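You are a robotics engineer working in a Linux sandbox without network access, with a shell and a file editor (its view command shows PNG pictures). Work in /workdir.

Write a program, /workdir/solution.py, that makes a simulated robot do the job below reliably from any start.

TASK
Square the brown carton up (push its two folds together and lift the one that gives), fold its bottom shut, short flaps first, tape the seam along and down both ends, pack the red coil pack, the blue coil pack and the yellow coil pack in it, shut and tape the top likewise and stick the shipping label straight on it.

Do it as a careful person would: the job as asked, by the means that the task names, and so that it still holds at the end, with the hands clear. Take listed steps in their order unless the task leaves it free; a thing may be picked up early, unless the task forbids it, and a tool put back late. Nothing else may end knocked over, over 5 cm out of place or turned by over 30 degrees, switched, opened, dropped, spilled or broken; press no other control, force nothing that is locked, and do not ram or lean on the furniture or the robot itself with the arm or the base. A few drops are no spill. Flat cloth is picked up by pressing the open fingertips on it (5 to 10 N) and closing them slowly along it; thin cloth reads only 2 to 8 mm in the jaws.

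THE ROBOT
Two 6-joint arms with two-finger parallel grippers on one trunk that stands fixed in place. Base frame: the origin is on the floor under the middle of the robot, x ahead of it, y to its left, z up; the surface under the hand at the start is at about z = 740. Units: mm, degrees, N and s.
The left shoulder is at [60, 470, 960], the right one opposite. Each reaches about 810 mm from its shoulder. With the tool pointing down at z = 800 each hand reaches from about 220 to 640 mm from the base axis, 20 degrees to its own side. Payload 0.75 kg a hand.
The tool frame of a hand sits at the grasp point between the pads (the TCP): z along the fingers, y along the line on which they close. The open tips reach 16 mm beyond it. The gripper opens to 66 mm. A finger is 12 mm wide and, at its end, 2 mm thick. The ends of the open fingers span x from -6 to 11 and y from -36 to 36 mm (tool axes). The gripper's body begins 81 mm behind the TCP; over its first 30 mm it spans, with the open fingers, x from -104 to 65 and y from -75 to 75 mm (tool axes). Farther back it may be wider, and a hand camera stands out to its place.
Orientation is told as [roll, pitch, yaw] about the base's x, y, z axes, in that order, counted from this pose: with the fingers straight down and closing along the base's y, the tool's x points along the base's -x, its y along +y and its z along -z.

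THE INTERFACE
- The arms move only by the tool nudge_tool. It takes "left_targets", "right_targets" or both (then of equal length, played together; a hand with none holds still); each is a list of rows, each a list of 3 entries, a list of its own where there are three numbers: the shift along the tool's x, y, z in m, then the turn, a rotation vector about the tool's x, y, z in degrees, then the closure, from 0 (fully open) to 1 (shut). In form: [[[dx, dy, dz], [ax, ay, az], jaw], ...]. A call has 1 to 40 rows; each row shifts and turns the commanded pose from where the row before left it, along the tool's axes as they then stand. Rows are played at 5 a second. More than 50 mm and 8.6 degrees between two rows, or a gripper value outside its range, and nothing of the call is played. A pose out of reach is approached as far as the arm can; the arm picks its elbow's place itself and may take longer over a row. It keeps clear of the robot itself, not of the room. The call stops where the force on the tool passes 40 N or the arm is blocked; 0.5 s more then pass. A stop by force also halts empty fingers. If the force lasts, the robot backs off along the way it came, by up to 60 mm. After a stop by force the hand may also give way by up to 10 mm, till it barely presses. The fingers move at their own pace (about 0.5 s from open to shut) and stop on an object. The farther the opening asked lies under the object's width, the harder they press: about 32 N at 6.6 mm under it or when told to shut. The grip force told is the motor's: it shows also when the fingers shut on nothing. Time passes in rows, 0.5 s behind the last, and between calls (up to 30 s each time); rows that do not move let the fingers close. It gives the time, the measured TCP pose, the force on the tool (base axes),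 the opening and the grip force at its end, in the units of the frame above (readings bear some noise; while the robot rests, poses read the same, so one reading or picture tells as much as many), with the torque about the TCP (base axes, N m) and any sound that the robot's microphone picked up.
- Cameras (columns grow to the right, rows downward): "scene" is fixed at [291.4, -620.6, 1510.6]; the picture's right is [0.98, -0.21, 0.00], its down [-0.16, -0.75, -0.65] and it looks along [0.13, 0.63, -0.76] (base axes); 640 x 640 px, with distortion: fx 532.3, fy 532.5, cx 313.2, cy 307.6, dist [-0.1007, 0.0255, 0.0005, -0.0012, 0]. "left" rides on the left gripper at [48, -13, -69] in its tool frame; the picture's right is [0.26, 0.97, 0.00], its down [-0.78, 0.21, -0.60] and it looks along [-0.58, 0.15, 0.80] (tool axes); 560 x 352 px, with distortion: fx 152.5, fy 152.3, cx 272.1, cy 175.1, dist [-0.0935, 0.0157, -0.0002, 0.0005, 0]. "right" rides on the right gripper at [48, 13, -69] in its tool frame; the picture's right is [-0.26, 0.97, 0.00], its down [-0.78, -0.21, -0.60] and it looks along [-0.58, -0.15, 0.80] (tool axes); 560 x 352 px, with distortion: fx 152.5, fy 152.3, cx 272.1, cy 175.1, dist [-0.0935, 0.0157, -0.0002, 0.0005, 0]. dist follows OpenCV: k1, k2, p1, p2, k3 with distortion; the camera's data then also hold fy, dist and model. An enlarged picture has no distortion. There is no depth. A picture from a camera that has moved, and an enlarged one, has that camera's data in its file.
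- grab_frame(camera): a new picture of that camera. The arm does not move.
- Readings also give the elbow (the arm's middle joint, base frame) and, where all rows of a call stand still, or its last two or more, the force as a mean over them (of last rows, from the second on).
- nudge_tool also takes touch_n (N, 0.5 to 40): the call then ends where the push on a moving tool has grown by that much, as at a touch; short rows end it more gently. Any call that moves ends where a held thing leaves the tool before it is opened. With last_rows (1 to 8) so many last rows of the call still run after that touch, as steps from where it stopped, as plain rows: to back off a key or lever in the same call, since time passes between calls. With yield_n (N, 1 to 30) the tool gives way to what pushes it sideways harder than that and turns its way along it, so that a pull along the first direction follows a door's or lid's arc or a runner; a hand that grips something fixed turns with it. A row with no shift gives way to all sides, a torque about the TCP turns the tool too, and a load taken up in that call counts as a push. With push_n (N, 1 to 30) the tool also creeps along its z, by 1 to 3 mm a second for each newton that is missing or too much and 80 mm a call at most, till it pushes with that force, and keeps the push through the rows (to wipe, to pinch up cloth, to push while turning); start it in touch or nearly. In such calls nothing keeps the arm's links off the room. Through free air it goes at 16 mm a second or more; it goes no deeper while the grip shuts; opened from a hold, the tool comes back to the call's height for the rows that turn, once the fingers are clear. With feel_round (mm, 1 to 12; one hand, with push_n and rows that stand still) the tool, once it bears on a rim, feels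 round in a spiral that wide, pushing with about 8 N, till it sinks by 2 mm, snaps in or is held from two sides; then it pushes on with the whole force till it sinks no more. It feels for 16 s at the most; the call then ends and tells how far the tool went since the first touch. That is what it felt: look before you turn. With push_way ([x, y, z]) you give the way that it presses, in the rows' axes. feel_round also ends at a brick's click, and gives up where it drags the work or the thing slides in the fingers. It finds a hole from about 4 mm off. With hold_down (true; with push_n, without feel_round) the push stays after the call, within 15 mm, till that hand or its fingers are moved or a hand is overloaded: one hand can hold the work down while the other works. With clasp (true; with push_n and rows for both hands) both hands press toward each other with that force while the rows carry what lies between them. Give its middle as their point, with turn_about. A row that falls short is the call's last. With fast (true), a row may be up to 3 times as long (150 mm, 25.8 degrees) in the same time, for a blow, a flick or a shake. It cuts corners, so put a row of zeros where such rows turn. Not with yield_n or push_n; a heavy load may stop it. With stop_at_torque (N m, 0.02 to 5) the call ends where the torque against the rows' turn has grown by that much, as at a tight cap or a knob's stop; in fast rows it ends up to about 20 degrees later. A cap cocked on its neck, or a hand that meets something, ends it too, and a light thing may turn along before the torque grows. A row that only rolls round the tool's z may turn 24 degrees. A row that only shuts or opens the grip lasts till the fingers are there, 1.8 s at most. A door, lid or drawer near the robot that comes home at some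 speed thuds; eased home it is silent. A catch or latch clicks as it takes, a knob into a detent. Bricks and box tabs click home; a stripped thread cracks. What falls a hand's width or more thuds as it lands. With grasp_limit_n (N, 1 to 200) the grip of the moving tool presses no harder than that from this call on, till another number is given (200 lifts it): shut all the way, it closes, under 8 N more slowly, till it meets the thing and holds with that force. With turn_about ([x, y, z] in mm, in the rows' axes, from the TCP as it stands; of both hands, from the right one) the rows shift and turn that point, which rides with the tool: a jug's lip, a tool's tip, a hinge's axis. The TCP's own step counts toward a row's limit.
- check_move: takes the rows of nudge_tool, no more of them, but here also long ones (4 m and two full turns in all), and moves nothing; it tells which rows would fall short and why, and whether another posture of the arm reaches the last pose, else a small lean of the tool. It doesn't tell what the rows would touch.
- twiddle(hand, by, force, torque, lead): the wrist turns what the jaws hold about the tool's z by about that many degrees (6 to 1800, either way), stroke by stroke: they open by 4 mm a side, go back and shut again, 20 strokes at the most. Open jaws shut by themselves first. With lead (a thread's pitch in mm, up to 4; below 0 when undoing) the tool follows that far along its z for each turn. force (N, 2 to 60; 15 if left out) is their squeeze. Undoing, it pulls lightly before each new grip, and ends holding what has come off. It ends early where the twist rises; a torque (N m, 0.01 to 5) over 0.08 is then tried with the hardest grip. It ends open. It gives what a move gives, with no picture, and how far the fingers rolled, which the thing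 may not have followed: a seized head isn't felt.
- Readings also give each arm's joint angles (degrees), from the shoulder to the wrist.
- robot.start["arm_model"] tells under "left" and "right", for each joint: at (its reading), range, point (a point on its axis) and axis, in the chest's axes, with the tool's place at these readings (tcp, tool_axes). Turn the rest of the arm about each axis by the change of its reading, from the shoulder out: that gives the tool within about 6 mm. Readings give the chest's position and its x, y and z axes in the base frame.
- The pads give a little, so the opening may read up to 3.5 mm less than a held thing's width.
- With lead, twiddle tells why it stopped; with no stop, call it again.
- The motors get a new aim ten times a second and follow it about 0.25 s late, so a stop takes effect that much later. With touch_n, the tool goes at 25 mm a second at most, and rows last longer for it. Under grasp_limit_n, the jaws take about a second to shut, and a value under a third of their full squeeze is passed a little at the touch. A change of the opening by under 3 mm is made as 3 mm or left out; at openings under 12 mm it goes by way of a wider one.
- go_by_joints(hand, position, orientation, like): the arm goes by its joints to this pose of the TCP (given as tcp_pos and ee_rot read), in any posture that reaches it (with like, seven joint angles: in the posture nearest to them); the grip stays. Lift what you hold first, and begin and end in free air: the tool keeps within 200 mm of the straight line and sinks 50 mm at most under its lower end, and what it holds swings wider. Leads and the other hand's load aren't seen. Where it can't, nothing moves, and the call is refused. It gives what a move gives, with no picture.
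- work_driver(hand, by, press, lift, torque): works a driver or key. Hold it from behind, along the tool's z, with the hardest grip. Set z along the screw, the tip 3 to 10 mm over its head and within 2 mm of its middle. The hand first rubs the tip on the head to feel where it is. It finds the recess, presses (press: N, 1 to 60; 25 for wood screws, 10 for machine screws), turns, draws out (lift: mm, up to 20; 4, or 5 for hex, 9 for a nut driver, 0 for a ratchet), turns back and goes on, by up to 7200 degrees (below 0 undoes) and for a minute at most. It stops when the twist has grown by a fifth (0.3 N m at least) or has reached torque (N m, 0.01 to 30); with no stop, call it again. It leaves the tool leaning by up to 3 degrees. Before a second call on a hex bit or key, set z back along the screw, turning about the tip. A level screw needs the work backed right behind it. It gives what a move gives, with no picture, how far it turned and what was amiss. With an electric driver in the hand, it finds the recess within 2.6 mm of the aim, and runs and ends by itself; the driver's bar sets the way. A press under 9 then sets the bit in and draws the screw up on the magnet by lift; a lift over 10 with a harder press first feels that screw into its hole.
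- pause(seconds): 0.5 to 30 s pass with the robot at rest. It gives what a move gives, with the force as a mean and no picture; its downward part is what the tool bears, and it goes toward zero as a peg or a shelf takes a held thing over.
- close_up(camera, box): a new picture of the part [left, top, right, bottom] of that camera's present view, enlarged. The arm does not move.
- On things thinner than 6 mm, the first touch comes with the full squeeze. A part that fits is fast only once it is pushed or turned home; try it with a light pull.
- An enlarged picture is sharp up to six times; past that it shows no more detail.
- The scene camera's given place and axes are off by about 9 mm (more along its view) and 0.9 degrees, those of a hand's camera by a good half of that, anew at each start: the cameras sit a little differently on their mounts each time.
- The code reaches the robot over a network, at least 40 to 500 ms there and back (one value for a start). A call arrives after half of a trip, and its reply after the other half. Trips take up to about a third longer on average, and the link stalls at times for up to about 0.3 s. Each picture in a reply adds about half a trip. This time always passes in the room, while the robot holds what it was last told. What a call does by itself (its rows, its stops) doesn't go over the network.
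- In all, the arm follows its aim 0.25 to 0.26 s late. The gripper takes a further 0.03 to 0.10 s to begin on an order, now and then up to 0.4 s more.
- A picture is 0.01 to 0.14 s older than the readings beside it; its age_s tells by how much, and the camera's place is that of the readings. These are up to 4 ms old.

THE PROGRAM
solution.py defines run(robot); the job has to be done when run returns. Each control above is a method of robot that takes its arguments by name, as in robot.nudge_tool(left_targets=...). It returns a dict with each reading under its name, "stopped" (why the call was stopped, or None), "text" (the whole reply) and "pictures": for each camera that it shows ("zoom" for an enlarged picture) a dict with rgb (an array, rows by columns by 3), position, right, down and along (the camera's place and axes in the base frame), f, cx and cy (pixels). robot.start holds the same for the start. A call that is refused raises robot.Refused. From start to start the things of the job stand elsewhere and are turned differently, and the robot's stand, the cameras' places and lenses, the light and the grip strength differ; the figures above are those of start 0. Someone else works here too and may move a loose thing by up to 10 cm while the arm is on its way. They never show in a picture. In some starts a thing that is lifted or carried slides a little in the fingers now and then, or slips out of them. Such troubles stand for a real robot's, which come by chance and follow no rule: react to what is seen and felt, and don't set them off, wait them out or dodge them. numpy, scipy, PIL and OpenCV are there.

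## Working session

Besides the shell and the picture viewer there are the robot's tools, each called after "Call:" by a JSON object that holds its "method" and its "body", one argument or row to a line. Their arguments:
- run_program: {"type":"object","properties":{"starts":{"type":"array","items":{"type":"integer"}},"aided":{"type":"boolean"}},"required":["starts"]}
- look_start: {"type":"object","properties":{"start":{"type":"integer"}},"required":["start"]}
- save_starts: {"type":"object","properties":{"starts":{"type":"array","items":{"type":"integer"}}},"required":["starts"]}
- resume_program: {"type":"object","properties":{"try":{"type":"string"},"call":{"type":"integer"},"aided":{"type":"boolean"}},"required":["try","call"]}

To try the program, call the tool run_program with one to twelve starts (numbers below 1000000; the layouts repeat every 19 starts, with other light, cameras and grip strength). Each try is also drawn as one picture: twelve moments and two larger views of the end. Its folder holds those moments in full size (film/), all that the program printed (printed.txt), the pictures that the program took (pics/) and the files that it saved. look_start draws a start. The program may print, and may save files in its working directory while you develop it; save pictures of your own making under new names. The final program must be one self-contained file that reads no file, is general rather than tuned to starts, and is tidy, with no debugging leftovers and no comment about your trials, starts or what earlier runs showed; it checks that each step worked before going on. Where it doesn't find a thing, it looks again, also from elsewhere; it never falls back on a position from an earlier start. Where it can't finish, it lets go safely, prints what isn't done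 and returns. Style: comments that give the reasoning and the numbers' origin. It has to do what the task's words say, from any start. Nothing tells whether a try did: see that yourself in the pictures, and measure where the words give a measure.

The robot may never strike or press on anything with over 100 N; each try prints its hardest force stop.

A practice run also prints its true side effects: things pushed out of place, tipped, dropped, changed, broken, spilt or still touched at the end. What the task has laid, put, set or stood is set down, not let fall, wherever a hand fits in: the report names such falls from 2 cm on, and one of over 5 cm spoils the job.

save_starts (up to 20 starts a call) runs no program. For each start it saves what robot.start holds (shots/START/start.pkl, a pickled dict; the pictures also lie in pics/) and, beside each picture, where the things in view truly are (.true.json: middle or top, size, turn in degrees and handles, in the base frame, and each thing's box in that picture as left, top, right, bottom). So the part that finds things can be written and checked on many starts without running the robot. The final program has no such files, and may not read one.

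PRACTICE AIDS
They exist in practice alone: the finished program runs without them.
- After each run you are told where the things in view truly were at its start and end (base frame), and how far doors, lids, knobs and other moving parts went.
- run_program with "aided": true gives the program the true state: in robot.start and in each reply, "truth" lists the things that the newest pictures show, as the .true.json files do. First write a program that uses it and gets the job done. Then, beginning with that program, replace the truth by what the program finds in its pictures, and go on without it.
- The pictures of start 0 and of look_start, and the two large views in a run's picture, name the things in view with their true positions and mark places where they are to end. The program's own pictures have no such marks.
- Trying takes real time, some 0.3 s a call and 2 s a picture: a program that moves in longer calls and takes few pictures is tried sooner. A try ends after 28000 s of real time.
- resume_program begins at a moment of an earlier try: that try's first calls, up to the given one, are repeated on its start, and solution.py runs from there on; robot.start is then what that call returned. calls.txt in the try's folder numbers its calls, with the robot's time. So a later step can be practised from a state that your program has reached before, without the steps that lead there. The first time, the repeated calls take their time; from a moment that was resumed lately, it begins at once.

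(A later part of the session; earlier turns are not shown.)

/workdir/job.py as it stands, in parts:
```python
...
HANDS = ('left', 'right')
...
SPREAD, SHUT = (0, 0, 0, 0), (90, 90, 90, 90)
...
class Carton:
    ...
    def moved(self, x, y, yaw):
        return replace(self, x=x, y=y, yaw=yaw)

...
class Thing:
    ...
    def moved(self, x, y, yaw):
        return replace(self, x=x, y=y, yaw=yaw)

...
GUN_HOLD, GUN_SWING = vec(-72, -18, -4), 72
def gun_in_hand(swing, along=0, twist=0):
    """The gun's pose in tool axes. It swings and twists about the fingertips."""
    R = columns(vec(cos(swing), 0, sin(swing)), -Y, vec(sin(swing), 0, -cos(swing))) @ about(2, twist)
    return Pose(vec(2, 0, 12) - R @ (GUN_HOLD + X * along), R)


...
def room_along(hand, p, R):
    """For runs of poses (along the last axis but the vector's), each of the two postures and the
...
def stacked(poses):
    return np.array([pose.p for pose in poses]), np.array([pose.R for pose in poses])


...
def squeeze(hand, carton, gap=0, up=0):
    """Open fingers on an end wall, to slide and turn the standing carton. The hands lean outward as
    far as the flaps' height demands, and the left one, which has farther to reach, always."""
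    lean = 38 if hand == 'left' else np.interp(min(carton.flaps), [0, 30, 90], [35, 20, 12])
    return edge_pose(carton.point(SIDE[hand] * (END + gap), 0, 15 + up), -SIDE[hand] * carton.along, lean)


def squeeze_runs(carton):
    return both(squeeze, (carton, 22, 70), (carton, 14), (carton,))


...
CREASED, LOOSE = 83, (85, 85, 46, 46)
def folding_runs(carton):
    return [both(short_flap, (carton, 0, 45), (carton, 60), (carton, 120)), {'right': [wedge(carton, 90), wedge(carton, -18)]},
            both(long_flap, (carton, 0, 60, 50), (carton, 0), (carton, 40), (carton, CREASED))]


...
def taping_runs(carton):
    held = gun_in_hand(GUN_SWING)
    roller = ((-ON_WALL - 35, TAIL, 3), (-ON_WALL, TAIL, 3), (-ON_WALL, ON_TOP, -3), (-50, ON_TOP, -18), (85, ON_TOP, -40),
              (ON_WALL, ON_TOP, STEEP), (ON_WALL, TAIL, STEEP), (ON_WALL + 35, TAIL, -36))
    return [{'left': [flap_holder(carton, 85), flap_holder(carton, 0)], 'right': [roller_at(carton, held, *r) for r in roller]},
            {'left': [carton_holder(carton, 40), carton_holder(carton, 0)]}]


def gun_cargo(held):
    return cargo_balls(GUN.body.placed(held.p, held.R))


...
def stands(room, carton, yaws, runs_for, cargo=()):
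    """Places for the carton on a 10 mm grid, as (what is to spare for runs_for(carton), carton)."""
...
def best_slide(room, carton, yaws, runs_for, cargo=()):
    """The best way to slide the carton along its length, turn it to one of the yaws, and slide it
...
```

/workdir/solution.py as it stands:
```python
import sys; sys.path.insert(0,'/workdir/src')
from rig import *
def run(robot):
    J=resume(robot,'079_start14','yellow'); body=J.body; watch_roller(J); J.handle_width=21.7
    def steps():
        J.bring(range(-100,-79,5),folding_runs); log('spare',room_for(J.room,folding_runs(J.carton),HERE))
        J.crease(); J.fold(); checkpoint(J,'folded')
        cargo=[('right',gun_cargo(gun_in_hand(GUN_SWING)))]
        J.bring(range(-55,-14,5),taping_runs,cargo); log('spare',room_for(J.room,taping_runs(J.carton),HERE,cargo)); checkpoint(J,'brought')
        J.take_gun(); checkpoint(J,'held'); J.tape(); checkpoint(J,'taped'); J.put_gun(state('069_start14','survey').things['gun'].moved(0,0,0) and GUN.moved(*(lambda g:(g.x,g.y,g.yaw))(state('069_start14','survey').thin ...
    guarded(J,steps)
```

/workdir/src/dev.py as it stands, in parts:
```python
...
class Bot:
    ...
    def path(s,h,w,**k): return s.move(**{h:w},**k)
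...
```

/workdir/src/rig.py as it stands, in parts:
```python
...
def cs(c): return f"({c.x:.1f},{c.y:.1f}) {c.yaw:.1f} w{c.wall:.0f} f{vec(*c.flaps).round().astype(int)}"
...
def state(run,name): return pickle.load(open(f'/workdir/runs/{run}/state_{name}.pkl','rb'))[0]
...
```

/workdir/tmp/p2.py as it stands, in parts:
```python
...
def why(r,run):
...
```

```bash
cd /workdir && cat parts/40_seeing.py; cat src/rig.py; cat tmp/p2.py; cat dry.py tmp/ed.py tmp/mv.py film.sh build.sh
```

```text
# ------------------------------------------------------------------------------------ seeing

# Colours as ranges of ln(red / green) and ln(blue / green), which light and shade leave alone.
# A camera's cast is taken out by bringing the table to TABLE_HUE.
TABLE_HUE = vec(-0.49, -0.12)
HUES = {'table': ((-0.80, -0.27), (-0.30, 0.06)), 'card': ((0.07, 0.38), (-0.62, -0.20)),
        'red': ((0.58, 3.0), (-0.55, 0.35)), 'blue': ((-1.6, -0.12), (0.16, 1.5)),
        'yellow': ((-0.05, 0.30), (-3.0, -0.66)), 'orange': ((0.27, 0.75), (-3.0, -0.56)),
        'grey': ((-0.14, 0.14), (-0.17, 0.14))}
RIM_HUES = {'red': (1, -0.1), 'blue': (-0.7, 0.7), 'yellow': (0.1, -1)}
# Brightness, with the table's as 1. The black robot takes on the hue of what is near it, so the dark is
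# left out; white paper is told from the grey tray by being bright, though less so in a hand's shadow.
DARK, BRIGHT = 0.42, (1.3, 0.85)

# What is wrong with the robot's own figures: twelve errors of each arm (see true_pose), then shift and
# turn of each camera. The spreads follow the robot's description; the wrists carry most of its 2 to 6 degrees.
ARM_ERRORS = {'left': slice(0, 12), 'right': slice(12, 24)}
CAMERA_ERRORS = {'left': slice(24, 30), 'right': slice(30, 36), 'scene': slice(36, 42)}
ERROR_SPREAD = vec(*[0.3, 0.3, 0.3, 3, 3, 3, 4, 4, 4, 0.4, 0.4, 0.4] * 2, *[6, 6, 6, 0.5, 0.5, 0.5] * 2,
                   12, 12, 12, 0.9, 0.9, 0.9)


def hues_of(rgb):
    logs = np.log(cv2.GaussianBlur(rgb.astype(np.float32), (0, 0), 0.8) + 3)
    return logs[..., [0, 2]] - logs[..., 1:2]


def colour_cast(rgb):
    """How far this camera shows the green table from TABLE_HUE."""
    hues = hues_of(rgb)
    green = (hues[..., 0] < -0.25) & (np.abs(hues[..., 1] + 0.14) < 0.24) & (rgb[..., 1] > 45)
    return np.median(hues[green], 0) - TABLE_HUE if green.sum() > 500 else np.zeros(2)


def camera_pose(picture):
    u, _, vt = np.linalg.svd(columns(*(vec(*picture[k]) for k in ('right', 'down', 'along'))))
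    return Pose(vec(*picture['position']), u @ vt)


class View:
    """A picture and the camera that took it. `mount` is the camera's pose on the tool, whose arm's
    joints read `joints`; the scene camera has none and is mounted in the room."""

    def __init__(self, camera, picture, mount, joints, cast):
        self.camera, self.mount, self.joints = camera, mount, joints
        self.rgb = picture['rgb']
        self.hues = hues_of(self.rgb) - cast
        self.lit = np.ones(self.rgb.shape[:2], bool)
        light = cv2.GaussianBlur(self.rgb.max(2), (0, 0), 0.8)
        table = light[self.mask('table')]
        self.light = light / (np.median(table) if len(table) > 500 else 90)
        self.lit = self.light > DARK
        self.lens = vec([picture['f'], 0, picture['cx']], [0, picture.get('fy', picture['f']), picture['cy']], [0, 0, 1])
        self.distortion = vec(*picture.get('dist', [0] * 5))
        self.tool = self.origin = self.axes = None

    def place(self, errors):
        self.tool = Pose(np.zeros(3), np.eye(3))
        if self.joints is not None:
            self.tool = true_pose(self.camera, self.joints, errors[ARM_ERRORS[self.camera]])
        error = errors[CAMERA_ERRORS[self.camera]]
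        self.origin = self.tool.p + self.tool.R @ (self.mount.p + error[:3])
        self.axes = self.tool.R @ turned(error[3:]) @ self.mount.R
        return self

    def mask(self, *colours):
        found = np.zeros_like(self.lit)
        for colour in colours:
            low, high = np.transpose(HUES[colour])
            found |= ((self.hues > low) & (self.hues < high)).all(2)
        return found & self.lit

    def pixels(self, points):
        """Where points show; those behind the camera or far off its axis land outside the picture."""
        local = (points - self.origin) @ self.axes
        xy = local[..., :2] / np.maximum(local[..., 2:], 1e-3)
        r2 = (xy * xy).sum(-1, keepdims=True)
        k1, k2 = self.distortion[:2]
        return np.where(r2 < 9, xy * (1 + r2 * (k1 + r2 * k2)) * self.lens.diagonal()[:2] + self.lens[:2, 2], -9)

    def read(self, image, points):
        """The values of `image` where the points show, 0 outside the picture."""
        u, v = np.moveaxis(np.rint(self.pixels(points)).astype(int), -1, 0)
        return np.pad(image, 1)[np.clip(v + 1, 0, image.shape[0] + 1), np.clip(u + 1, 0, image.shape[1] + 1)]

    def sights(self, pixels):
        """Lines of sight through pixels, in the camera's axes."""
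        xy = cv2.undistortPointsIter(pixels.reshape(-1, 1, 2), self.lens, self.distortion, None, None,
                                     (cv2.TERM_CRITERIA_COUNT, 30, 0)) if pixels.size else pixels
        return unit(np.concatenate([xy.reshape(pixels.shape), np.ones(pixels.shape[:-1] + (1,))], -1))

    def papers(self, z, area):
        """A mask for each patch of white paper, print and all, that would have about this area at height z."""
        pale = (np.abs(self.hues) < 0.28).all(2)
        for white in (pale & (self.light > least) for least in BRIGHT):
            for contour in cv2.findContours(np.uint8(white), cv2.RETR_CCOMP, cv2.CHAIN_APPROX_NONE)[0]:
                if len(contour) > 30 and cv2.contourArea(contour, oriented=True) < 0:
                    sights = self.sights(contour[:, 0].astype(float)) @ self.axes.T
                    border = np.float32(sights[:, :2] * (z - self.origin[2]) / np.minimum(sights[:, 2:], -1e-3))
                    hull = cv2.contourArea(cv2.convexHull(border))
                    if 0.3 < hull / area < 1.4 and cv2.contourArea(border) > 0.6 * hull:
                        yield cv2.drawContours(np.zeros(white.shape, np.uint8), [contour], 0, 1, cv2.FILLED) > 0

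    def outline(self, inside, outside, near, margin, trusted=None):
        """The border between two masks, within `margin` of the shape `near`, where trusted(origin, rays)."""
        inside = cv2.morphologyEx(inside.astype(np.uint8), cv2.MORPH_OPEN, np.ones((3, 3)))
        contours = cv2.findContours(inside, cv2.RETR_LIST, cv2.CHAIN_APPROX_NONE)[0]
        points = np.concatenate([np.zeros((0, 2), int), *(c[:, 0] for c in contours)])
        smooth = cv2.GaussianBlur(inside.astype(np.float32), (0, 0), 1.8)
        outward = unit(1e-9 - columns(*(g[points[:, 1], points[:, 0]] for g in np.gradient(smooth)[::-1])))
        steps = np.arange(-2.5, 4.01, 0.5)
        probes = np.moveaxis(points[:, None] + outward[:, None] * steps[:, None], -1, 0)[::-1]
        keep = (ndimage.map_coordinates(inside, probes[..., 1], order=0) > 0) \
            & (ndimage.map_coordinates(outside.astype(np.uint8), probes[..., -1], order=0) > 0)
        points, outward, probes = points[keep].astype(float), outward[keep], probes[:, keep]
        # Summing the inner colour's share across the border places it to a fraction of a pixel.
        colours = columns(*(ndimage.map_coordinates(self.rgb[..., c].astype(float), probes, order=1) for c in range(3)))
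        contrast = colours[:, :1] - colours[:, -1:]
        share = np.clip(((colours - colours[:, -1:]) * contrast).sum(2) / ((contrast ** 2).sum(2) + 1), 0, 1)
        points += outward * (steps[0] - 0.25 + 0.5 * share.sum(1, keepdims=True))
        sights = self.sights(np.stack([points, points + outward]))
        rays = sights[0] @ self.axes.T
        close = np.flatnonzero((np.abs(near.miss(self.origin, rays)) < margin) & (trusted(self.origin, rays) if trusted else True))
        pixel = np.linalg.norm(near.centres.mean(0) - self.origin) / self.lens[0, 0]
        return Outline(self, sights[:, close[::len(close) // 250 + 1]], math.hypot(pixel, 2))


# `sights` holds a line through each border point and one a pixel farther out; `noise` is in mm.
Outline = namedtuple('Outline', 'view sights noise')
Fit = namedtuple('Fit', 'values doubt support')


def misses(shape, outlines, which=0):
    origins = np.concatenate([np.broadcast_to(o.view.origin, o.sights[0].shape) for o in outlines])
    return shape.miss(origins, np.concatenate([o.sights[which] @ o.view.axes.T for o in outlines]))


def fit_outlines(shapes_for, guess, spread, groups, reach):
    """The values for which the shapes' outlines lie on the ones seen.

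    shapes_for(values) gives one shape for each group of outlines. Border points count only within a
    band that narrows from `reach` to 3 mm, and only if their outer side faces away from the shape.
    Returns the values, their standard deviations and the number of border points that agree.
    """
    def residuals(values, which=0):
        return np.concatenate([misses(s, g, which) for s, g in zip(shapes_for(values), groups)])

    guess, spread = vec(*guess), vec(*spread)
    noise = np.concatenate([np.full(o.sights.shape[1], o.noise) for group in groups for o in group])
    values = guess.copy()
    for band in np.r_[reach, np.geomspace(reach, 3, 9), 3]:
        r = residuals(values)
        weights = (residuals(values, 1) > r + 0.05) * np.clip(1 - (r / band) ** 2, 0, 1) / np.hypot(noise, band / 2)
        slopes = columns(*((residuals(values + step) - r) / 0.05 * weights for step in np.eye(len(values)) * 0.05))
        normal = slopes.T @ slopes + np.diag(spread ** -2)
        values = values - np.linalg.solve(normal, slopes.T @ (r * weights) + (values - guess) / spread ** 2)
    residuals(values)
    return Fit(values, np.sqrt(np.linalg.inv(normal).diagonal()), int((weights > 0).sum()))


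def search(thing, views, scores, span, turn):
    """Move the thing, by up to `span` mm and `turn` degrees, to where it covers the best of the
    views' score pictures. Returns it and the mean score, summed over the views."""
    points = thing.moved(0, 0, 0).shape().samples(20)
    points = points[::len(points) // 90 + 1]
    size = np.linalg.norm(points[:, :2], axis=1).max()
    step = min(max(span / 8, 4), size / 4)
    while True:
        shifts = np.arange(-span, span + 1, step)
        places = np.array(list(itertools.product(thing.x + shifts, thing.y + shifts, [0])))
        best = []
        for yaw in thing.yaw + np.linspace(-turn, turn, 2 * math.ceil(math.radians(turn) * size / step / 1.5) + 1):
            trial = places[:, None] + points @ about(2, yaw).T
            total = sum(view.read(score, trial).mean(1) for view, score in zip(views, scores))
            best.append((total.max(), *places[total.argmax(), :2], yaw))
        value, *pose = max(best)
        thing = thing.moved(*pose)
        if step <= 4:
            return thing, value
        span, turn, step = 1.5 * step, min(turn, math.degrees(1.5 * step / size)), max(step / 3, 4)


def carton_masks(view):
    """The carton's pixels, and those against which its outline is to be trusted. So for all things."""
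    return view.mask('card', 'orange'), view.mask('table')


def gun_masks(view):
    return view.mask('red'), view.mask('table', 'orange', 'card', 'grey')


def tray_masks(view):
    return view.mask('grey', 'red', 'blue', 'yellow'), view.mask('table')


def label_masks(view, z=LABEL.z):
    paper = np.any([np.zeros_like(view.lit), *view.papers(z, LABEL_LENGTH * LABEL_WIDTH)], 0)
    return paper, ~paper


def pack_masks(view, colour, z=PACK.z + PACK_SIZE[2] / 2):
    """A pack is known by the white sticker on its top and the rim of its own colour round that.
    The rim is thin and the sticker's glare pales it, so only the direction of its hue counts."""
    along = view.hues @ unit(vec(*RIM_HUES[colour]))
    tinted = along > np.maximum(0.8 * np.linalg.norm(view.hues, axis=2), 0.14)
    stickers = [patch for patch in view.papers(z, np.prod(STICKER_SIZE[:2]))
                if tinted[ndimage.binary_dilation(patch, iterations=2) & ~patch].mean() > 0.35]
    inside = np.any([np.zeros_like(tinted), *stickers], 0)
    return inside, view.lit & ~inside


def find(thing, views, masks, span, turn):
    """The thing where the views show it, within `span` mm and `turn` degrees of where it was; else None."""
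    masks = [masks(view) for view in views]
    scores = [inside - 1.5 * view.mask('table') for view, (inside, _) in zip(views, masks)]
    thing, score = search(thing, views, scores, span, turn)
    if score < 0.25:
        return None
    outlines = [view.outline(*pair, thing.shape(), 25) for view, pair in zip(views, masks)]
    fit = fit_outlines(lambda values: [thing.moved(*values).shape()], (thing.x, thing.y, thing.yaw), (15, 15, 10), [outlines], 18)
    return thing.moved(*fit.values) if fit.support > 40 and fit.doubt.max() < 2 else None


def find_carton(carton, views, room, span=0):
    """The carton as the views show it, and the share of its outline that this explains. It is sought within
    `span` mm of where it was expected; each hinge is first tried through its range."""
    def carton_for(values):
        return replace(carton.moved(*values[:3]), wall=max(values[3], 2), flaps=tuple(values[4:]) or carton.flaps)

    def misfit(values):
        return np.minimum(np.abs(misses(carton_for(values).shape(), outlines)), 10).sum() + np.abs(values - guess).sum() / 2

    masks = [carton_masks(view) for view in views]
    if span:
        carton = search(carton, views, [inside - 2.0 * outside for inside, outside in masks], span, span / 3)[0]
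    outlines = [view.outline(*pair, carton.shape(), 60, room.on_bare_table) for view, pair in zip(views, masks)]
    count = sum(o.sights.shape[1] for o in outlines)
    if count < 60:
        return carton, 0
    flaps = () if carton.lying else carton.flaps
    values = guess = vec(carton.x, carton.y, carton.yaw, carton.wall, *flaps)
    for reach in (25, 10):
        for i, angles in enumerate([range(2, 125, 6)] + [range(0, 95, 6)] * len(flaps), 3):
            trials = [values] + [np.r_[values[:i], angle, values[i + 1:]] for angle in angles]
            values = min(trials, key=misfit)
        fit = fit_outlines(lambda v: [carton_for(v).shape()], values, [15, 15, 8, 8] + [8] * len(flaps), [outlines], reach)
        values = fit.values
    return carton_for(values), fit.support / count


def find_held_gun(view):
    """The gun's swing in the right hand and how far it has slid along, as that hand's camera shows; None if it shows no gun."""
    def form_for(values):
        return GUN.form.placed(*gun_in_hand(*values)[:2]).placed(*view.tool[:2])

    red = view.mask('red')
    swing = max(range(10, 100, 2), key=lambda s: view.read(red, form_for([s]).samples(10)).mean())
    outline = view.outline(red, view.lit & ~red, form_for([swing]), 20)
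    fit = fit_outlines(lambda values: [form_for(values)], (swing, 0, 0), (10, 3, 3), [[outline]], 15)
    return fit.values[:2] if fit.support > 80 else None


def calibrate(views, carton):
    """The robot's errors and the flat carton's place that make all views of it agree."""
    def shapes_for(values):
        for view in views:
            view.place(values[3:])
        return [carton.moved(*values[:3]).shape()]

    outlines = [v.outline(v.mask('card'), v.mask('table'), carton.shape(), 60) for v in views]
    fit = fit_outlines(shapes_for, [carton.x, carton.y, carton.yaw, *ERROR_SPREAD * 0], [50, 50, 10, *ERROR_SPREAD],
                       [outlines], 45)
    carton = carton.moved(*fit.values[:3])
    agreement = [np.sum(np.abs(misses(carton.shape(), [o])) < 2) for o in outlines]
    return fit.values[3:], carton, agreement


"""dev rig around job.py: logging, truth, checkpoints, dry runs"""
import sys,os,pickle,time,traceback,json,glob; sys.path.insert(0,'/workdir'); sys.path.insert(0,'/workdir/tmp')
import job
from job import *
from show import save,draw,classes
_log=None
def log(*a):
    global _log
    if _log is None: _log=open('log.txt','a')
    print(*a,file=_log,flush=True)
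class Spy:
    def __init__(s,robot,n=0):
        s.r=robot; s.n=n; s.T={}; s.start=robot.start; s.Refused=robot.Refused; s.note(robot.start); s.dry=isinstance(robot,Dry)
    def note(s,r):
        s.last=r; s.seen=[]
        for t in r.get('truth') or []: s.T[t['name']]=t; s.seen.append(t['name'])
    def __getattr__(s,name):
        def f(**k):
            s.n+=1; r=getattr(s.r,name)(**k); s.note(r)
            if 'left_ft_force' in r and not s.dry:
                f=[np.linalg.norm(r[h+'_ft_force']) for h in HANDS]
                if max(f)>30: log(f'[{s.n}] force',vec(*f).round(),[x.name+str(x.lineno) for x in traceback.extract_stack() if x.filename.endswith('job.py')][:2])
            if r.get('stopped') or 'out of reach' in r['text']: log(f'[{s.n}] !!',[l[:230] for l in r['text'].split('\n') if l.startswith('stopped') or 'out of reach' in l])
            odd=[w for l in r['text'].split('\n') if l.startswith('heard:') for w in l[6:].split(',') if w.strip()!='rip']
            if odd: log(f'[{s.n}] heard',odd)
            return r
        return f
class Dry:
    dry=True
    class Refused(Exception): pass
    def __init__(s,start): s.start=start; s.r={k:v for k,v in start.items() if k!='pictures'}; s.r['text']=''; s.rows=0
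    def fill(s):
        s.r['stopped']=None
        for h,a in s.body.arms.items():
            c=forward(h,joints_for(h,a.aim,a.errors)); s.r[h+'_tcp_pos']=c.p; s.r[h+'_ee_rot']=Rotation.from_matrix(c.R@FINGERS_DOWN).as_euler('xyz',degrees=True); s.r[h+'_joint angles']=np.insert(joints_for(h,a.aim,a.errors),2,0); s.r[h+'_gripper_width']=max(a.opening,22)
        return dict(s.r)
    def nudge_tool(s,**k):
        for v in k.values():
            if isinstance(v,list):
                assert 0<len(v)<=40
                for d,a,j in v: assert np.linalg.norm(d)<=.05 and np.linalg.norm(a)<=8.6 and 0<=j<=1
                n=len(v)
        s.rows+=n; return s.fill()
    def go_by_joints(s,**k): return s.fill()
    def pause(s,**k): return s.fill()
    def grab_frame(s,camera):
        p=dict(s.start['pictures'][camera])
        if camera in HANDS:
            a=s.body.arms[camera]; m=s.body.mounts[camera]; R=a.read.R@m.R; p.update(position=a.read.p+a.read.R@m.p,right=R[:,0],down=R[:,1],along=R[:,2])
        return {'pictures':{camera:p},'text':'','stopped':None}
def begin(robot,state=None):
    if state is None: J=Job(Spy(robot))
    else:
        J,n,T=pickle.load(open(state,'rb')); J.body.robot=Spy(robot,n); J.body.robot.T={**T,**J.body.robot.T}
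    if isinstance(robot,Dry): robot.body=J.body
    return J
def checkpoint(J,name):
    s=J.body.robot; J.body.robot=None; pickle.dump((J,s.n,s.T),open(f'state_{name}.pkl','wb')); J.body.robot=s; log('## checkpoint',name,'call',s.n,'t',s.last.get('time'))
def pack_views(views): return [(v.camera,cv2.imencode('.png',v.rgb)[1],v.mount,v.joints,v.lens,v.distortion) for v in views]
def unpack_views(P,casts,errors):
    return [View(c,dict(rgb=cv2.imdecode(im,1),f=K[0,0],fy=K[1,1],cx=K[0,2],cy=K[1,2],dist=d),m,q,casts[c]).place(errors) for c,im,m,q,K,d in P]
def err(a): return a.pose.p+a.pose.R@FINGERTIP-a.goal.p-a.goal.R@FINGERTIP
def gauge(c,T):
    """truth frame -> the program's frame, from the flat carton"""
    t=T['brown carton']; return (c.centre-75*c.along)*vec(1,1,0),vec(*t['centre'][:2],0),c.yaw-t['yaw']
def true_of(G,t,dyaw=0,key='centre'): return G[0]+about(2,G[2])@(vec(*t[key])-G[1]),t.get('yaw',0)+G[2]+dyaw
def versus(G,thing,t,dyaw=0):
    if thing is None: return 'NONE'
    if t is None: return f'({thing.x:.0f},{thing.y:.0f},{thing.yaw:.0f})'
    p,a=true_of(G,t,dyaw); return str(vec(thing.x-p[0],thing.y-p[1],wrapped(thing.yaw-a,180)))
def truecarton(J):
    """truth in the program's frame: centre, yaw, wall, hinge angles"""
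    s=J.body.robot
    if s.dry or not s.T: return ''
    T={n[13:]:s.T[n] for n in s.seen if n.startswith('brown carton')}; G=J.G
    ang=' '.join(''.join(w[0] for w in k.split()[:2]).replace('fb','Fb').replace('ft','Ft')+str(round(t['now'])) for k,t in sorted(T.items(),key=lambda a:a[0].split()[1:2]) if 'now' in t and k not in('back wall','right wall'))
    if 'left wall' in T and 'right wall' in T:
        l,r=(true_of(G,T[k])[0] for k in('left wall','right wall')); return f"true {(l+r)/2} {bearing(r-l):.1f} {ang}"
    return 'true ? '+ang
def cs(c): return f"({c.x:.1f},{c.y:.1f}) {c.yaw:.1f} w{c.wall:.0f} f{vec(*c.flaps).round().astype(int)}"
def watch(J):
    """log each measurement"""
    def wrap(c,views,room,span=0):
        f,share=_fc(c,views,room,span); J.body.robot.views=views
        log(f'[{J.body.robot.n}] seen',cs(f),f'{share:.2f}','d',(f.centre-c.centre)[:2].round(),truecarton(J))
        pickle.dump(dict(views=pack_views(views),casts=J.body.casts,errors=J.body.errors,expected=c,found=f,room=room,T={n:J.body.robot.T[n] for n in J.body.robot.seen}),open(f'm{J.body.robot.n:03d}.pkl','wb'))
        return f,share
    job.find_carton=wrap
    if J.body.robot.dry:
        job.Trouble_=Trouble
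        job.find_carton=lambda c,v,r,span=0:(c,1); job.find=lambda t,*a:t
_fc=job.find_carton

def resume(robot,run,name):
    import re
    J=begin(robot,f'/workdir/runs/{run}/state_{name}.pkl')
    if not hasattr(J,'G'): J.G=gauge(J.carton,J.body.robot.T)
    for k in SOUGHT:
        t=J.things[k]; J.things[k]=SOUGHT[k].thing.moved(t.x,t.y,t.yaw)
    watch(J); watch_find(J); return J
def guarded(J,f):
    try: f()
    except Trouble as e:
        log('TROUBLE',e,[l.strip().split(', ',1)[1] for l in traceback.format_exc().split('\n') if 'job.py' in l])
        if J.body.robot.dry: raise
def feel(J,tag='',hands=HANDS,truth=True):
    s=J.body.robot; F={h:vec(*s.last.get(h+'_ft_force',(0,0,0))).round().astype(int) for h in hands}
    if truth and not s.dry: s.grab_frame(camera='scene')
    log(f'[{s.n}]',tag,*[f'{h[0]} F{F[h]} off{J.body.arms[h].offset.round().astype(int)} w{J.body.arms[h].width:.1f}' for h in hands],truecarton(J) if truth else '')
def trueroller(J,R):
    """true roller (way, across, up), lean, and the carton's shift"""
    s=J.body.robot; s.grab_frame(camera='scene'); g=s.T['red tape gun']; c=true_of(J.G,g)[0]; h=J.G[0]+about(2,J.G[2])@(vec(*g['handles'][0])-J.G[1])
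    A=J.body.right.pose.R@R.held(0).R; A=Rotation.align_vectors([unit(c-h),A[:,2]],[unit(vec(93,18,0)),Z],weights=[100,1])[0].as_matrix()
    r=(c+A@ROLLER-R.carton.point(0,0,TOP))@R.axes; t=s.T['brown carton']; m=true_of(J.G,t)[0]+R.carton.across*77
    return f"true {r.round().astype(int)} lean {math.degrees(math.atan2(A[:,0]@R.axes[:,0],-A[2,0])):.0f} carton {((m-R.carton.centre)@R.axes).round().astype(int)}"
def watch_roller(J,truth=True):
    go=job.Roller.go
    def wrap(R,way,up,lean,push=(0,0),twist=0,trim=0,**k):
        h=go(R,way,up,lean,push,twist,trim,**k); s=J.body.robot
        if s.dry: return ['rip','snap']
        F=vec(*s.last['right_ft_force'])@R.axes
        log(f'[{s.n}] {way:.0f} {up:.0f} {lean} F{push} lack{R.lack.round().astype(int)} tw{R.twist:.1f} b{R.bias.round().astype(int)} f{F.round().astype(int)}',trueroller(J,R) if truth else '',' '.join(h)); return h
    job.Roller.go=wrap
    def held(v):
        x=vec(72,0) if J.body.robot.dry else _fh(v); log('hold',x); return x
    job.find_held_gun=held
_fh=job.find_held_gun
def viewof(J,path):
    p=json.load(open(path[:-4]+'.json')); p['rgb']=cv2.imread(path)[...,::-1].copy(); return J.body.view(path[:-4].split('_')[-1],p)
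def state(run,name): return pickle.load(open(f'/workdir/runs/{run}/state_{name}.pkl','rb'))[0]
def watch_find(J):
    def wrap(thing,views,masks,span,turn):
        f=_f(thing,views,masks,span,turn); s=J.body.robot
        name={gun_masks:'red tape gun',label_masks:'shipping label',tray_masks:'grey pack tray'}.get(masks) or getattr(masks,'keywords',{}).get('colour','label')+' coil pack'
        if masks.__class__ is partial and 'colour' not in masks.keywords: name='shipping label'
        log(f'[{s.n}] find',name,span,None if f is None else f'({f.x:.0f},{f.y:.0f},{f.yaw:.0f})',versus(J.G,f,s.T.get(name),0 if 'gun' in name else 90) if f is not None and name in s.seen else ''); return f
    if not J.body.robot.dry: job.find=wrap
_f=job.find
import sys; sys.path.insert(0,'/workdir/src')
from rig import *
RO=pickle.load(open('/workdir/tmp/rooms.pkl','rb')); O=np.zeros((1,3))
def why(r,run):
    o=[]
    for h,poses in run.items():
        q,rm=room_along(h,*stacked(poses)); k=rm.argmax(); q=q[k]
        J=np.c_[np.minimum(q-JOINT_RANGE[0],JOINT_RANGE[1]-q),q[:,2]-41.25,abs(q[:,4])-5]; i,j=np.unravel_index(J.argmin(),J.shape)
        B=hand_balls(h,66); pts=np.array([p.p+B[:,:3]@p.R.T for p in poses])
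        d={n:s.distance(pts)-B[:,3] for n,s in {**r.things,'fixed':r.fixed}.items() if n!='carton'}; n=min(d,key=lambda n:d[n].min()); a,b=np.unravel_index(d[n].argmin(),d[n].shape)
        o.append('%s j%d@%d %3d (%3d) %6s p%d b%2d %3d'%(h[0],j,i,J.min(),rm.max(),n,a,b,d[n].min()))
    return ' | '.join(o)
if __name__=='__main__':
  for s,(r,d) in RO.items():
    c=d['carton']; ly=replace(c,wall=90).moved(*(c.centre-75*c.along)[:2],c.yaw)
    sq={'left':[fold_stop(c,12,60),fold_stop(c),fold_stop(c,lean=30)],'right':[fold_lifter(c,2,12,60)]+[fold_lifter(c,a) for a in range(2,137,19)]}
    print('%2d'%s,'%4d'%c.yaw,why(r,sq),' || ',why(r,clasp_runs(ly,BOTTOM_UP,0)))
import sys,os,pickle,runpy,time; sys.path.insert(0,'/workdir/src'); os.chdir('/workdir/tmp')
if os.path.exists('log.txt'): os.remove('log.txt')
import rig
import job,re
# in a dry run the checks on what was felt are switched off
src=open('/workdir/job.py').read(); i=src.index('class Job:')
exec(compile(src[:i].count('\n')*'\n'+re.sub(r"raise Trouble\(f?['\"][^\n]*(fingers|tape|hand|label|not s|does not l|moved)[^\n]*\)\n",'pass\n',src[i:]),'/workdir/job.py','exec'),job.__dict__); rig.Job=job.Job
for s in sys.argv[1:] or ['5']:
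    os.environ['START']=s
    R=rig.Dry(pickle.load(open(f'/workdir/shots/{s}/start.pkl','rb'))); t=time.time()
    try: runpy.run_path('/workdir/solution.py')['run'](R); print(s,'dry ok, rows',R.rows,'cpu',round(time.time()-t,1))
    except Exception as e:
        import traceback; print(s,[l.strip()[15:] for l in traceback.format_exc().split('\n') if 'workdir' in l][1:],repr(e))
def sub(f,*pairs):
    f='/workdir/parts/'+[n for n in __import__('os').listdir('/workdir/parts') if n.startswith(f)][0]; s=open(f).read()
    for a,b in pairs:
        assert s.count(a)==1,(f,a,s.count(a)); s=s.replace(a,b)
    open(f,'w').write(s)
def cut(f,a,b,new):
    f='/workdir/parts/'+[n for n in __import__('os').listdir('/workdir/parts') if n.startswith(f)][0]; s=open(f).read()
    assert s.count(a)==1,(f,a,s.count(a)); i=s.index(a); j=s.index(b,i+1) if b else len(s); open(f,'w').write(s[:i]+new+s[j:])
"""mv.py RUN N.. : draw measurements (refitted); unexplained points red"""
import sys; sys.path.insert(0,'/workdir/src')
from rig import *
ims=[]; d=sorted(glob.glob(f'/workdir/runs/{sys.argv[1]}*'))[0]
for n in sys.argv[2:]:
    D=pickle.load(open(f'{d}/m{int(n):03d}.pkl','rb')); V=unpack_views(D['views'],D['casts'],D['errors'])
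    room=D.get('room') or pickle.load(open(d+'/state_parked.pkl','rb'))[0].room; c,sh=find_carton(D['expected'],V,room); print(n,cs(c),round(sh,2))
    for v in V:
        o=v.outline(*carton_masks(v),c.shape(),60,room.on_bare_table); im=draw(v,c.shape(),[],2,(255,255,255)); u=(v.pixels(c.centre)*2).astype(int); h=250 if v.camera!='scene' else 230
        if o.sights.shape[1]:
            r=misses(c.shape(),[o]); ok=misses(c.shape(),[o],1)>r+.05; print('  ',v.camera,len(r),np.percentile(r,[5,25,50,75,95]),round(ok.mean(),2))
            for p,a,k in zip(v.pixels(v.origin+o.sights[0]@v.axes.T*300),r,ok): cv2.circle(im,tuple(int(x) for x in (p+.5)*2),2,(255,255,0) if not k else (0,255,255) if abs(a)<3 else (255,0,0),-1)
        im=np.pad(im,((h,h),(h,h),(0,0)))[u[1]:u[1]+2*h,u[0]:u[0]+2*h] if (u>0).all() else im
        ims.append(cv2.resize(im,(380,380),interpolation=cv2.INTER_AREA))
save(ims,3)
#!/bin/bash
# film.sh first last [x0 y0 x1 y1]: cropped film frames of the last run -> tmp/z.png
python3 - "$@" <<'P'
import sys,glob
from PIL import Image,ImageDraw
d=sorted(glob.glob('/workdir/runs/*'))[-1]; a=[int(v) for v in sys.argv[1:]]; fs=sorted(glob.glob(d+'/film/*.png'))[a[0]:a[1]+1]; box=a[2:] or [200,70,460,330]
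w=400; h=w*(box[3]-box[1])//(box[2]-box[0]); n=min(3,len(fs)); o=Image.new('RGB',(w*n,h*((len(fs)+2)//3)))
for i,f in enumerate(fs):
    im=Image.open(f).convert('RGB').crop(box).resize((w,h),Image.LANCZOS); ImageDraw.Draw(im).text((2,2),f.split('/')[-1],fill='red'); o.paste(im,(w*(i%3),h*(i//3)))
o.save('/workdir/tmp/z.png')
P
#!/bin/bash
cd /workdir; cat parts/*.py > job.py; python3 -m pyflakes job.py 2>/dev/null; python3 -c "import job"
```

```bash
cd /workdir && cat > tmp/u1.py <<'E'
import sys; sys.path.insert(0,'/workdir/src'); sys.path.insert(0,'/workdir/tmp')
from rig import *
from p2 import why
J=state('079_start14','yellow'); room=J.room
c=replace(J.carton,flaps=LOOSE)
cargo=[('right',gun_cargo(gun_in_hand(GUN_SWING)))]
for name,cc in (('upright',c),('onflaps',replace(c,other_flaps=SPREAD))):
  for yaw in range(-55,-14,10):
    S=stands(room,cc,[yaw],taping_runs,cargo)
    if not S: print(name,yaw,None); continue
    s,b=max(S,key=lambda e:e[0]); print(name,yaw,round(s,1),cs(b)[:16],[why(room,r) for r in taping_runs(b)], 'sq',why(room,squeeze_runs(b)))
print(best_slide(room,c,range(-55,-14,5),taping_runs,cargo))
E
python3 tmp/u1.py
```

```text
upright -55 -9.8 (350.0,-240.0) - ['l j7@1  14 ( 14)  fixed p1 b 3  58 | r j6@5  -9 ( -9)  fixed p6 b14  58', 'l j6@0  -8 ( -8)   tray p1 b 3  90'] sq l j7@1  20 ( 20)  fixed p1 b 3   0 | r j1@1  44 ( 44)  label p1 b10 134
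upright -45 7.6 (400.0,-210.0) - ['l j6@0  15 ( 15)  fixed p1 b 3  83 | r j6@5  11 ( 11)  fixed p6 b14  58', 'l j6@0  10 ( 10)   tray p1 b 3  76'] sq l j1@2  21 ( 21)  fixed p1 b 3  20 | r j1@1  31 ( 31)  label p1 b10  75
upright -35 10.2 (420.0,-190.0) - ['l j6@0  13 ( 13)  fixed p1 b 3  85 | r j6@0  10 ( 10)  fixed p6 b14  58', 'l j1@1  18 ( 18)   tray p1 b 3  73'] sq l j1@2  19 ( 19)  fixed p1 b 3  16 | r j6@0  11 ( 11)  label p1 b 3  46
upright -25 4.5 (390.0,-190.0) - ['l j6@0   5 (  5)  fixed p1 b 3  47 | r j6@0   8 (  8)  fixed p6 b14  58', 'l j7@1  12 ( 12)   tray p1 b 3  79'] sq l j6@2  13 ( 13)  fixed p1 b 3  -9 | r j6@0  11 ( 11)  label p1 b 3  54
upright -15 -8.4 (380.0,-180.0) - ['l j6@0  -8 ( -8)  fixed p1 b 3  33 | r j6@0  -7 ( -7)  fixed p6 b14  58', 'l j7@0   0 (  0)  fixed p1 b12  82'] sq l j6@2  -3 ( -3)  fixed p1 b 3  -9 | r j6@0   0 (  0)  label p1 b 3  70
onflaps -55 -30.0 (340.0,-360.0) - ['l j6@0 -30 (-30)  fixed p1 b12 107 | r j4@5   8 (  8)  fixed p6 b14 132', 'l j6@0 -30 (-30)  fixed p1 b 8 157'] sq l j6@0 -30 (-30)  fixed p1 b 8  56 | r j5@1  36 ( 36)    gun p1 b14 120
onflaps -45 1.6 (380.0,-220.0) - ['l j6@0   3 (  3)  fixed p1 b 3 117 | r j6@5   3 (  3)  fixed p6 b14 132', 'l j6@0   7 (  7)   tray p1 b 3 151'] sq l j6@2  24 ( 24)  fixed p1 b 3  66 | r j6@0  33 ( 33)  label p1 b 8 122
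onflaps -35 2.3 (390.0,-190.0) - ['l j6@0   7 (  7)  fixed p1 b 3 113 | r j6@2   2 (  2)  fixed p6 b14 132', 'l j7@1  27 ( 27)   tray p1 b 3 147'] sq l j6@0  24 ( 24)  fixed p1 b 3  64 | r j6@0  14 ( 14)  label p1 b 8 124
onflaps -25 -4.5 (360.0,-190.0) - ['l j6@0  -3 ( -3)  fixed p1 b 3  97 | r j6@0   0 (  0)  fixed p6 b14 132', 'l j7@1  10 ( 10)  fixed p1 b 3 128'] sq l j6@0  10 ( 10)  fixed p1 b 8  48 | r j6@0  14 ( 14)  label p1 b 3 131
onflaps -15 -19.1 (340.0,-160.0) - ['l j6@0  -3 ( -3)  fixed p1 b 3  95 | r j6@0 -19 (-19)  fixed p6 b14 132', 'l j7@1  -2 ( -2)  fixed p1 b 3  93'] sq l j6@0   2 (  2)  fixed p1 b 8  40 | r j6@0   4 (  4)  label p1 b 3 155
(np.float64(12.67681750041055), [Carton(x=np.float64(397.0782083965341), y=np.float64(-182.18194376874644), yaw=np.float64(-80.41619133667433), lying=False, wall=np.float64(90.11318154368675), flaps=(85, 85, 46, 46), other_flaps=(90, 90, 90, 90)), Carton(x=np.float64(397.0782083965341), y=np.float64(-182.18194376874644), yaw=-40, lying=False, wall=np.float64(90.11318154368675), flaps=(85, 85, 46, 46), other_flaps=(90, 90, 90, 90)), Carton(x=np.float64(420.0595416901034), y=np.float64(-201.4655720593426), yaw=-40, lying=False, wall=np.float64(90.11318154368675), flaps=(85, 85, 46, 46), other_flaps=(90, 90, 90, 90))])
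```

```bash
cd /workdir && ./build.sh; python3 dry.py 14; cat tmp/log.txt; cat >> tmp/u1.py <<'E'
print(why(room,squeeze_runs(c)),'|||',why(room,squeeze_runs(J.carton)))
print([why(room,r) for r in folding_runs(J.carton)])
print(best_slide(room,J.carton,range(-100,-79,5),folding_runs))
E
python3 tmp/u1.py | tail -3
```

```text
14 ["path('/workdir/solution.py')['run'](R); print(s,'dry ok, rows',R.rows,'cpu',round(time.time()-t,1))", 'solution.py", line 11, in run', 'src/rig.py", line 102, in guarded', 'solution.py", line 9, in steps', 'job.py", line 1800, in bring', 'job.py", line 1779, in slide', 'job.py", line 1582, in approach', 'job.py", line 1033, in approach'] Trouble('the left arm does not reach the work')
spare [11.6]
## checkpoint folded call 553 t None
TROUBLE the left arm does not reach the work ['line 1800, in bring', 'line 1779, in slide', 'line 1582, in approach', 'line 1033, in approach']
l j6@2  -5 ( -5)   tray p1 b 3  83 | r j7@2  46 ( 46)    gun p1 b 3 125 ||| l j6@2  -5 ( -5)   tray p1 b 3  83 | r j1@1  42 ( 42)    gun p1 b 3 104
['l j6@1 -30 (-30)   tray p2 b 3 129 | r j5@2  42 ( 42)    gun p2 b 3 134', 'r j7@1  47 ( 47)  label p1 b 6 162', 'l j6@1 -30 (-30)  fixed p3 b 7  36 | r j4@3   5 (  5)  label p3 b 7  44']
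(np.float64(11.594552121565926), [Carton(x=np.float64(407.06761471665783), y=np.float64(-241.34453128291347), yaw=np.float64(-80.41619133667433), lying=False, wall=np.float64(90.11318154368675), flaps=(np.float64(1.6598717314239144), np.float64(0.4892064810109171), np.float64(0.8820114832296841), np.float64(1.3957406079426198)), other_flaps=(90, 90, 90, 90)), Carton(x=np.float64(407.06761471665783), y=np.float64(-241.34453128291347), yaw=-90, lying=False, wall=np.float64(90.11318154368675), flaps=(np.float64(1.6598717314239144), np.float64(0.4892064810109171), np.float64(0.8820114832296841), np.float64(1.3957406079426198)), other_flaps=(90, 90, 90, 90)), Carton(x=np.float64(407.06761471665783), y=np.float64(-161.34453128291347), yaw=-90, lying=False, wall=np.float64(90.11318154368675), flaps=(np.float64(1.6598717314239144), np.float64(0.4892064810109171), np.float64(0.8820114832296841), np.float64(1.3957406079426198)), other_flaps=(90, 90, 90, 90))])
```

```bash
cd /workdir && cat > tmp/u2.py <<'E'
import sys; sys.path.insert(0,'/workdir/src'); sys.path.insert(0,'/workdir/tmp')
from rig import *
from p2 import why
J=state('079_start14','yellow'); room=J.room
c=replace(J.carton,flaps=LOOSE).moved(407,-161,-90)
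cargo=[('right',gun_cargo(gun_in_hand(GUN_SWING)))]
s,stops=best_slide(room,c,range(-55,-14,5),taping_runs,cargo); print(s,[cs(x)[:22] for x in stops])
for h in HANDS:
  poses=squeeze_runs(c)[h]+[squeeze(h,x) for x in stops]
  q,r=room_along(h,*stacked(poses)); print(h,r); print(q.round())
E
python3 tmp/u2.py
```

```text
13.763480354473838 ['(407.0,-171.0) -90.0 w', '(407.0,-171.0) -40.0 w', '(422.3,-183.9) -40.0 w']
left [-90. -90.]
[[[  46.   36.   78.   39.   43.  -68.]
  [  46.   44.   79.   45.   37.  -75.]
  [  48.   46.   75.   43.   38.  -72.]
  [  48.   47.   72.   42.   38.  -70.]
  [  72.   44.   79.  -41.   30.   63.]
  [  71.   47.   73.  -37.   32.   58.]]

 [[  46.   36.   78. -141.  -43.  112.]
  [  46.   44.   79. -135.  -37.  105.]
  [  48.   46.   75. -137.  -38.  108.]
  [  48.   47.   72. -138.  -38.  110.]
  [  72.   44.   79.  139.  -30. -117.]
  [  71.   47.   73.  143.  -32. -122.]]]
right [24.6 10.5]
[[[  16.   10.  113.   21.   54.  -86.]
  [  17.   19.  117.   26.   42.  -92.]
  [  20.   19.  116.   26.   42.  -89.]
  [  18.   19.  116.   26.   42.  -91.]
  [  20.   43.   72.   16.   75. -125.]
  [  18.   45.   68.   16.   77. -127.]]

 [[  16.   10.  113. -159.  -54.   94.]
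  [  17.   19.  117. -154.  -42.   88.]
  [  20.   19.  116. -154.  -42.   91.]
  [  18.   19.  116. -154.  -42.   89.]
  [  20.   43.   72. -164.  -75.   55.]
  [  18.   45.   68. -164.  -77.   53.]]]
```

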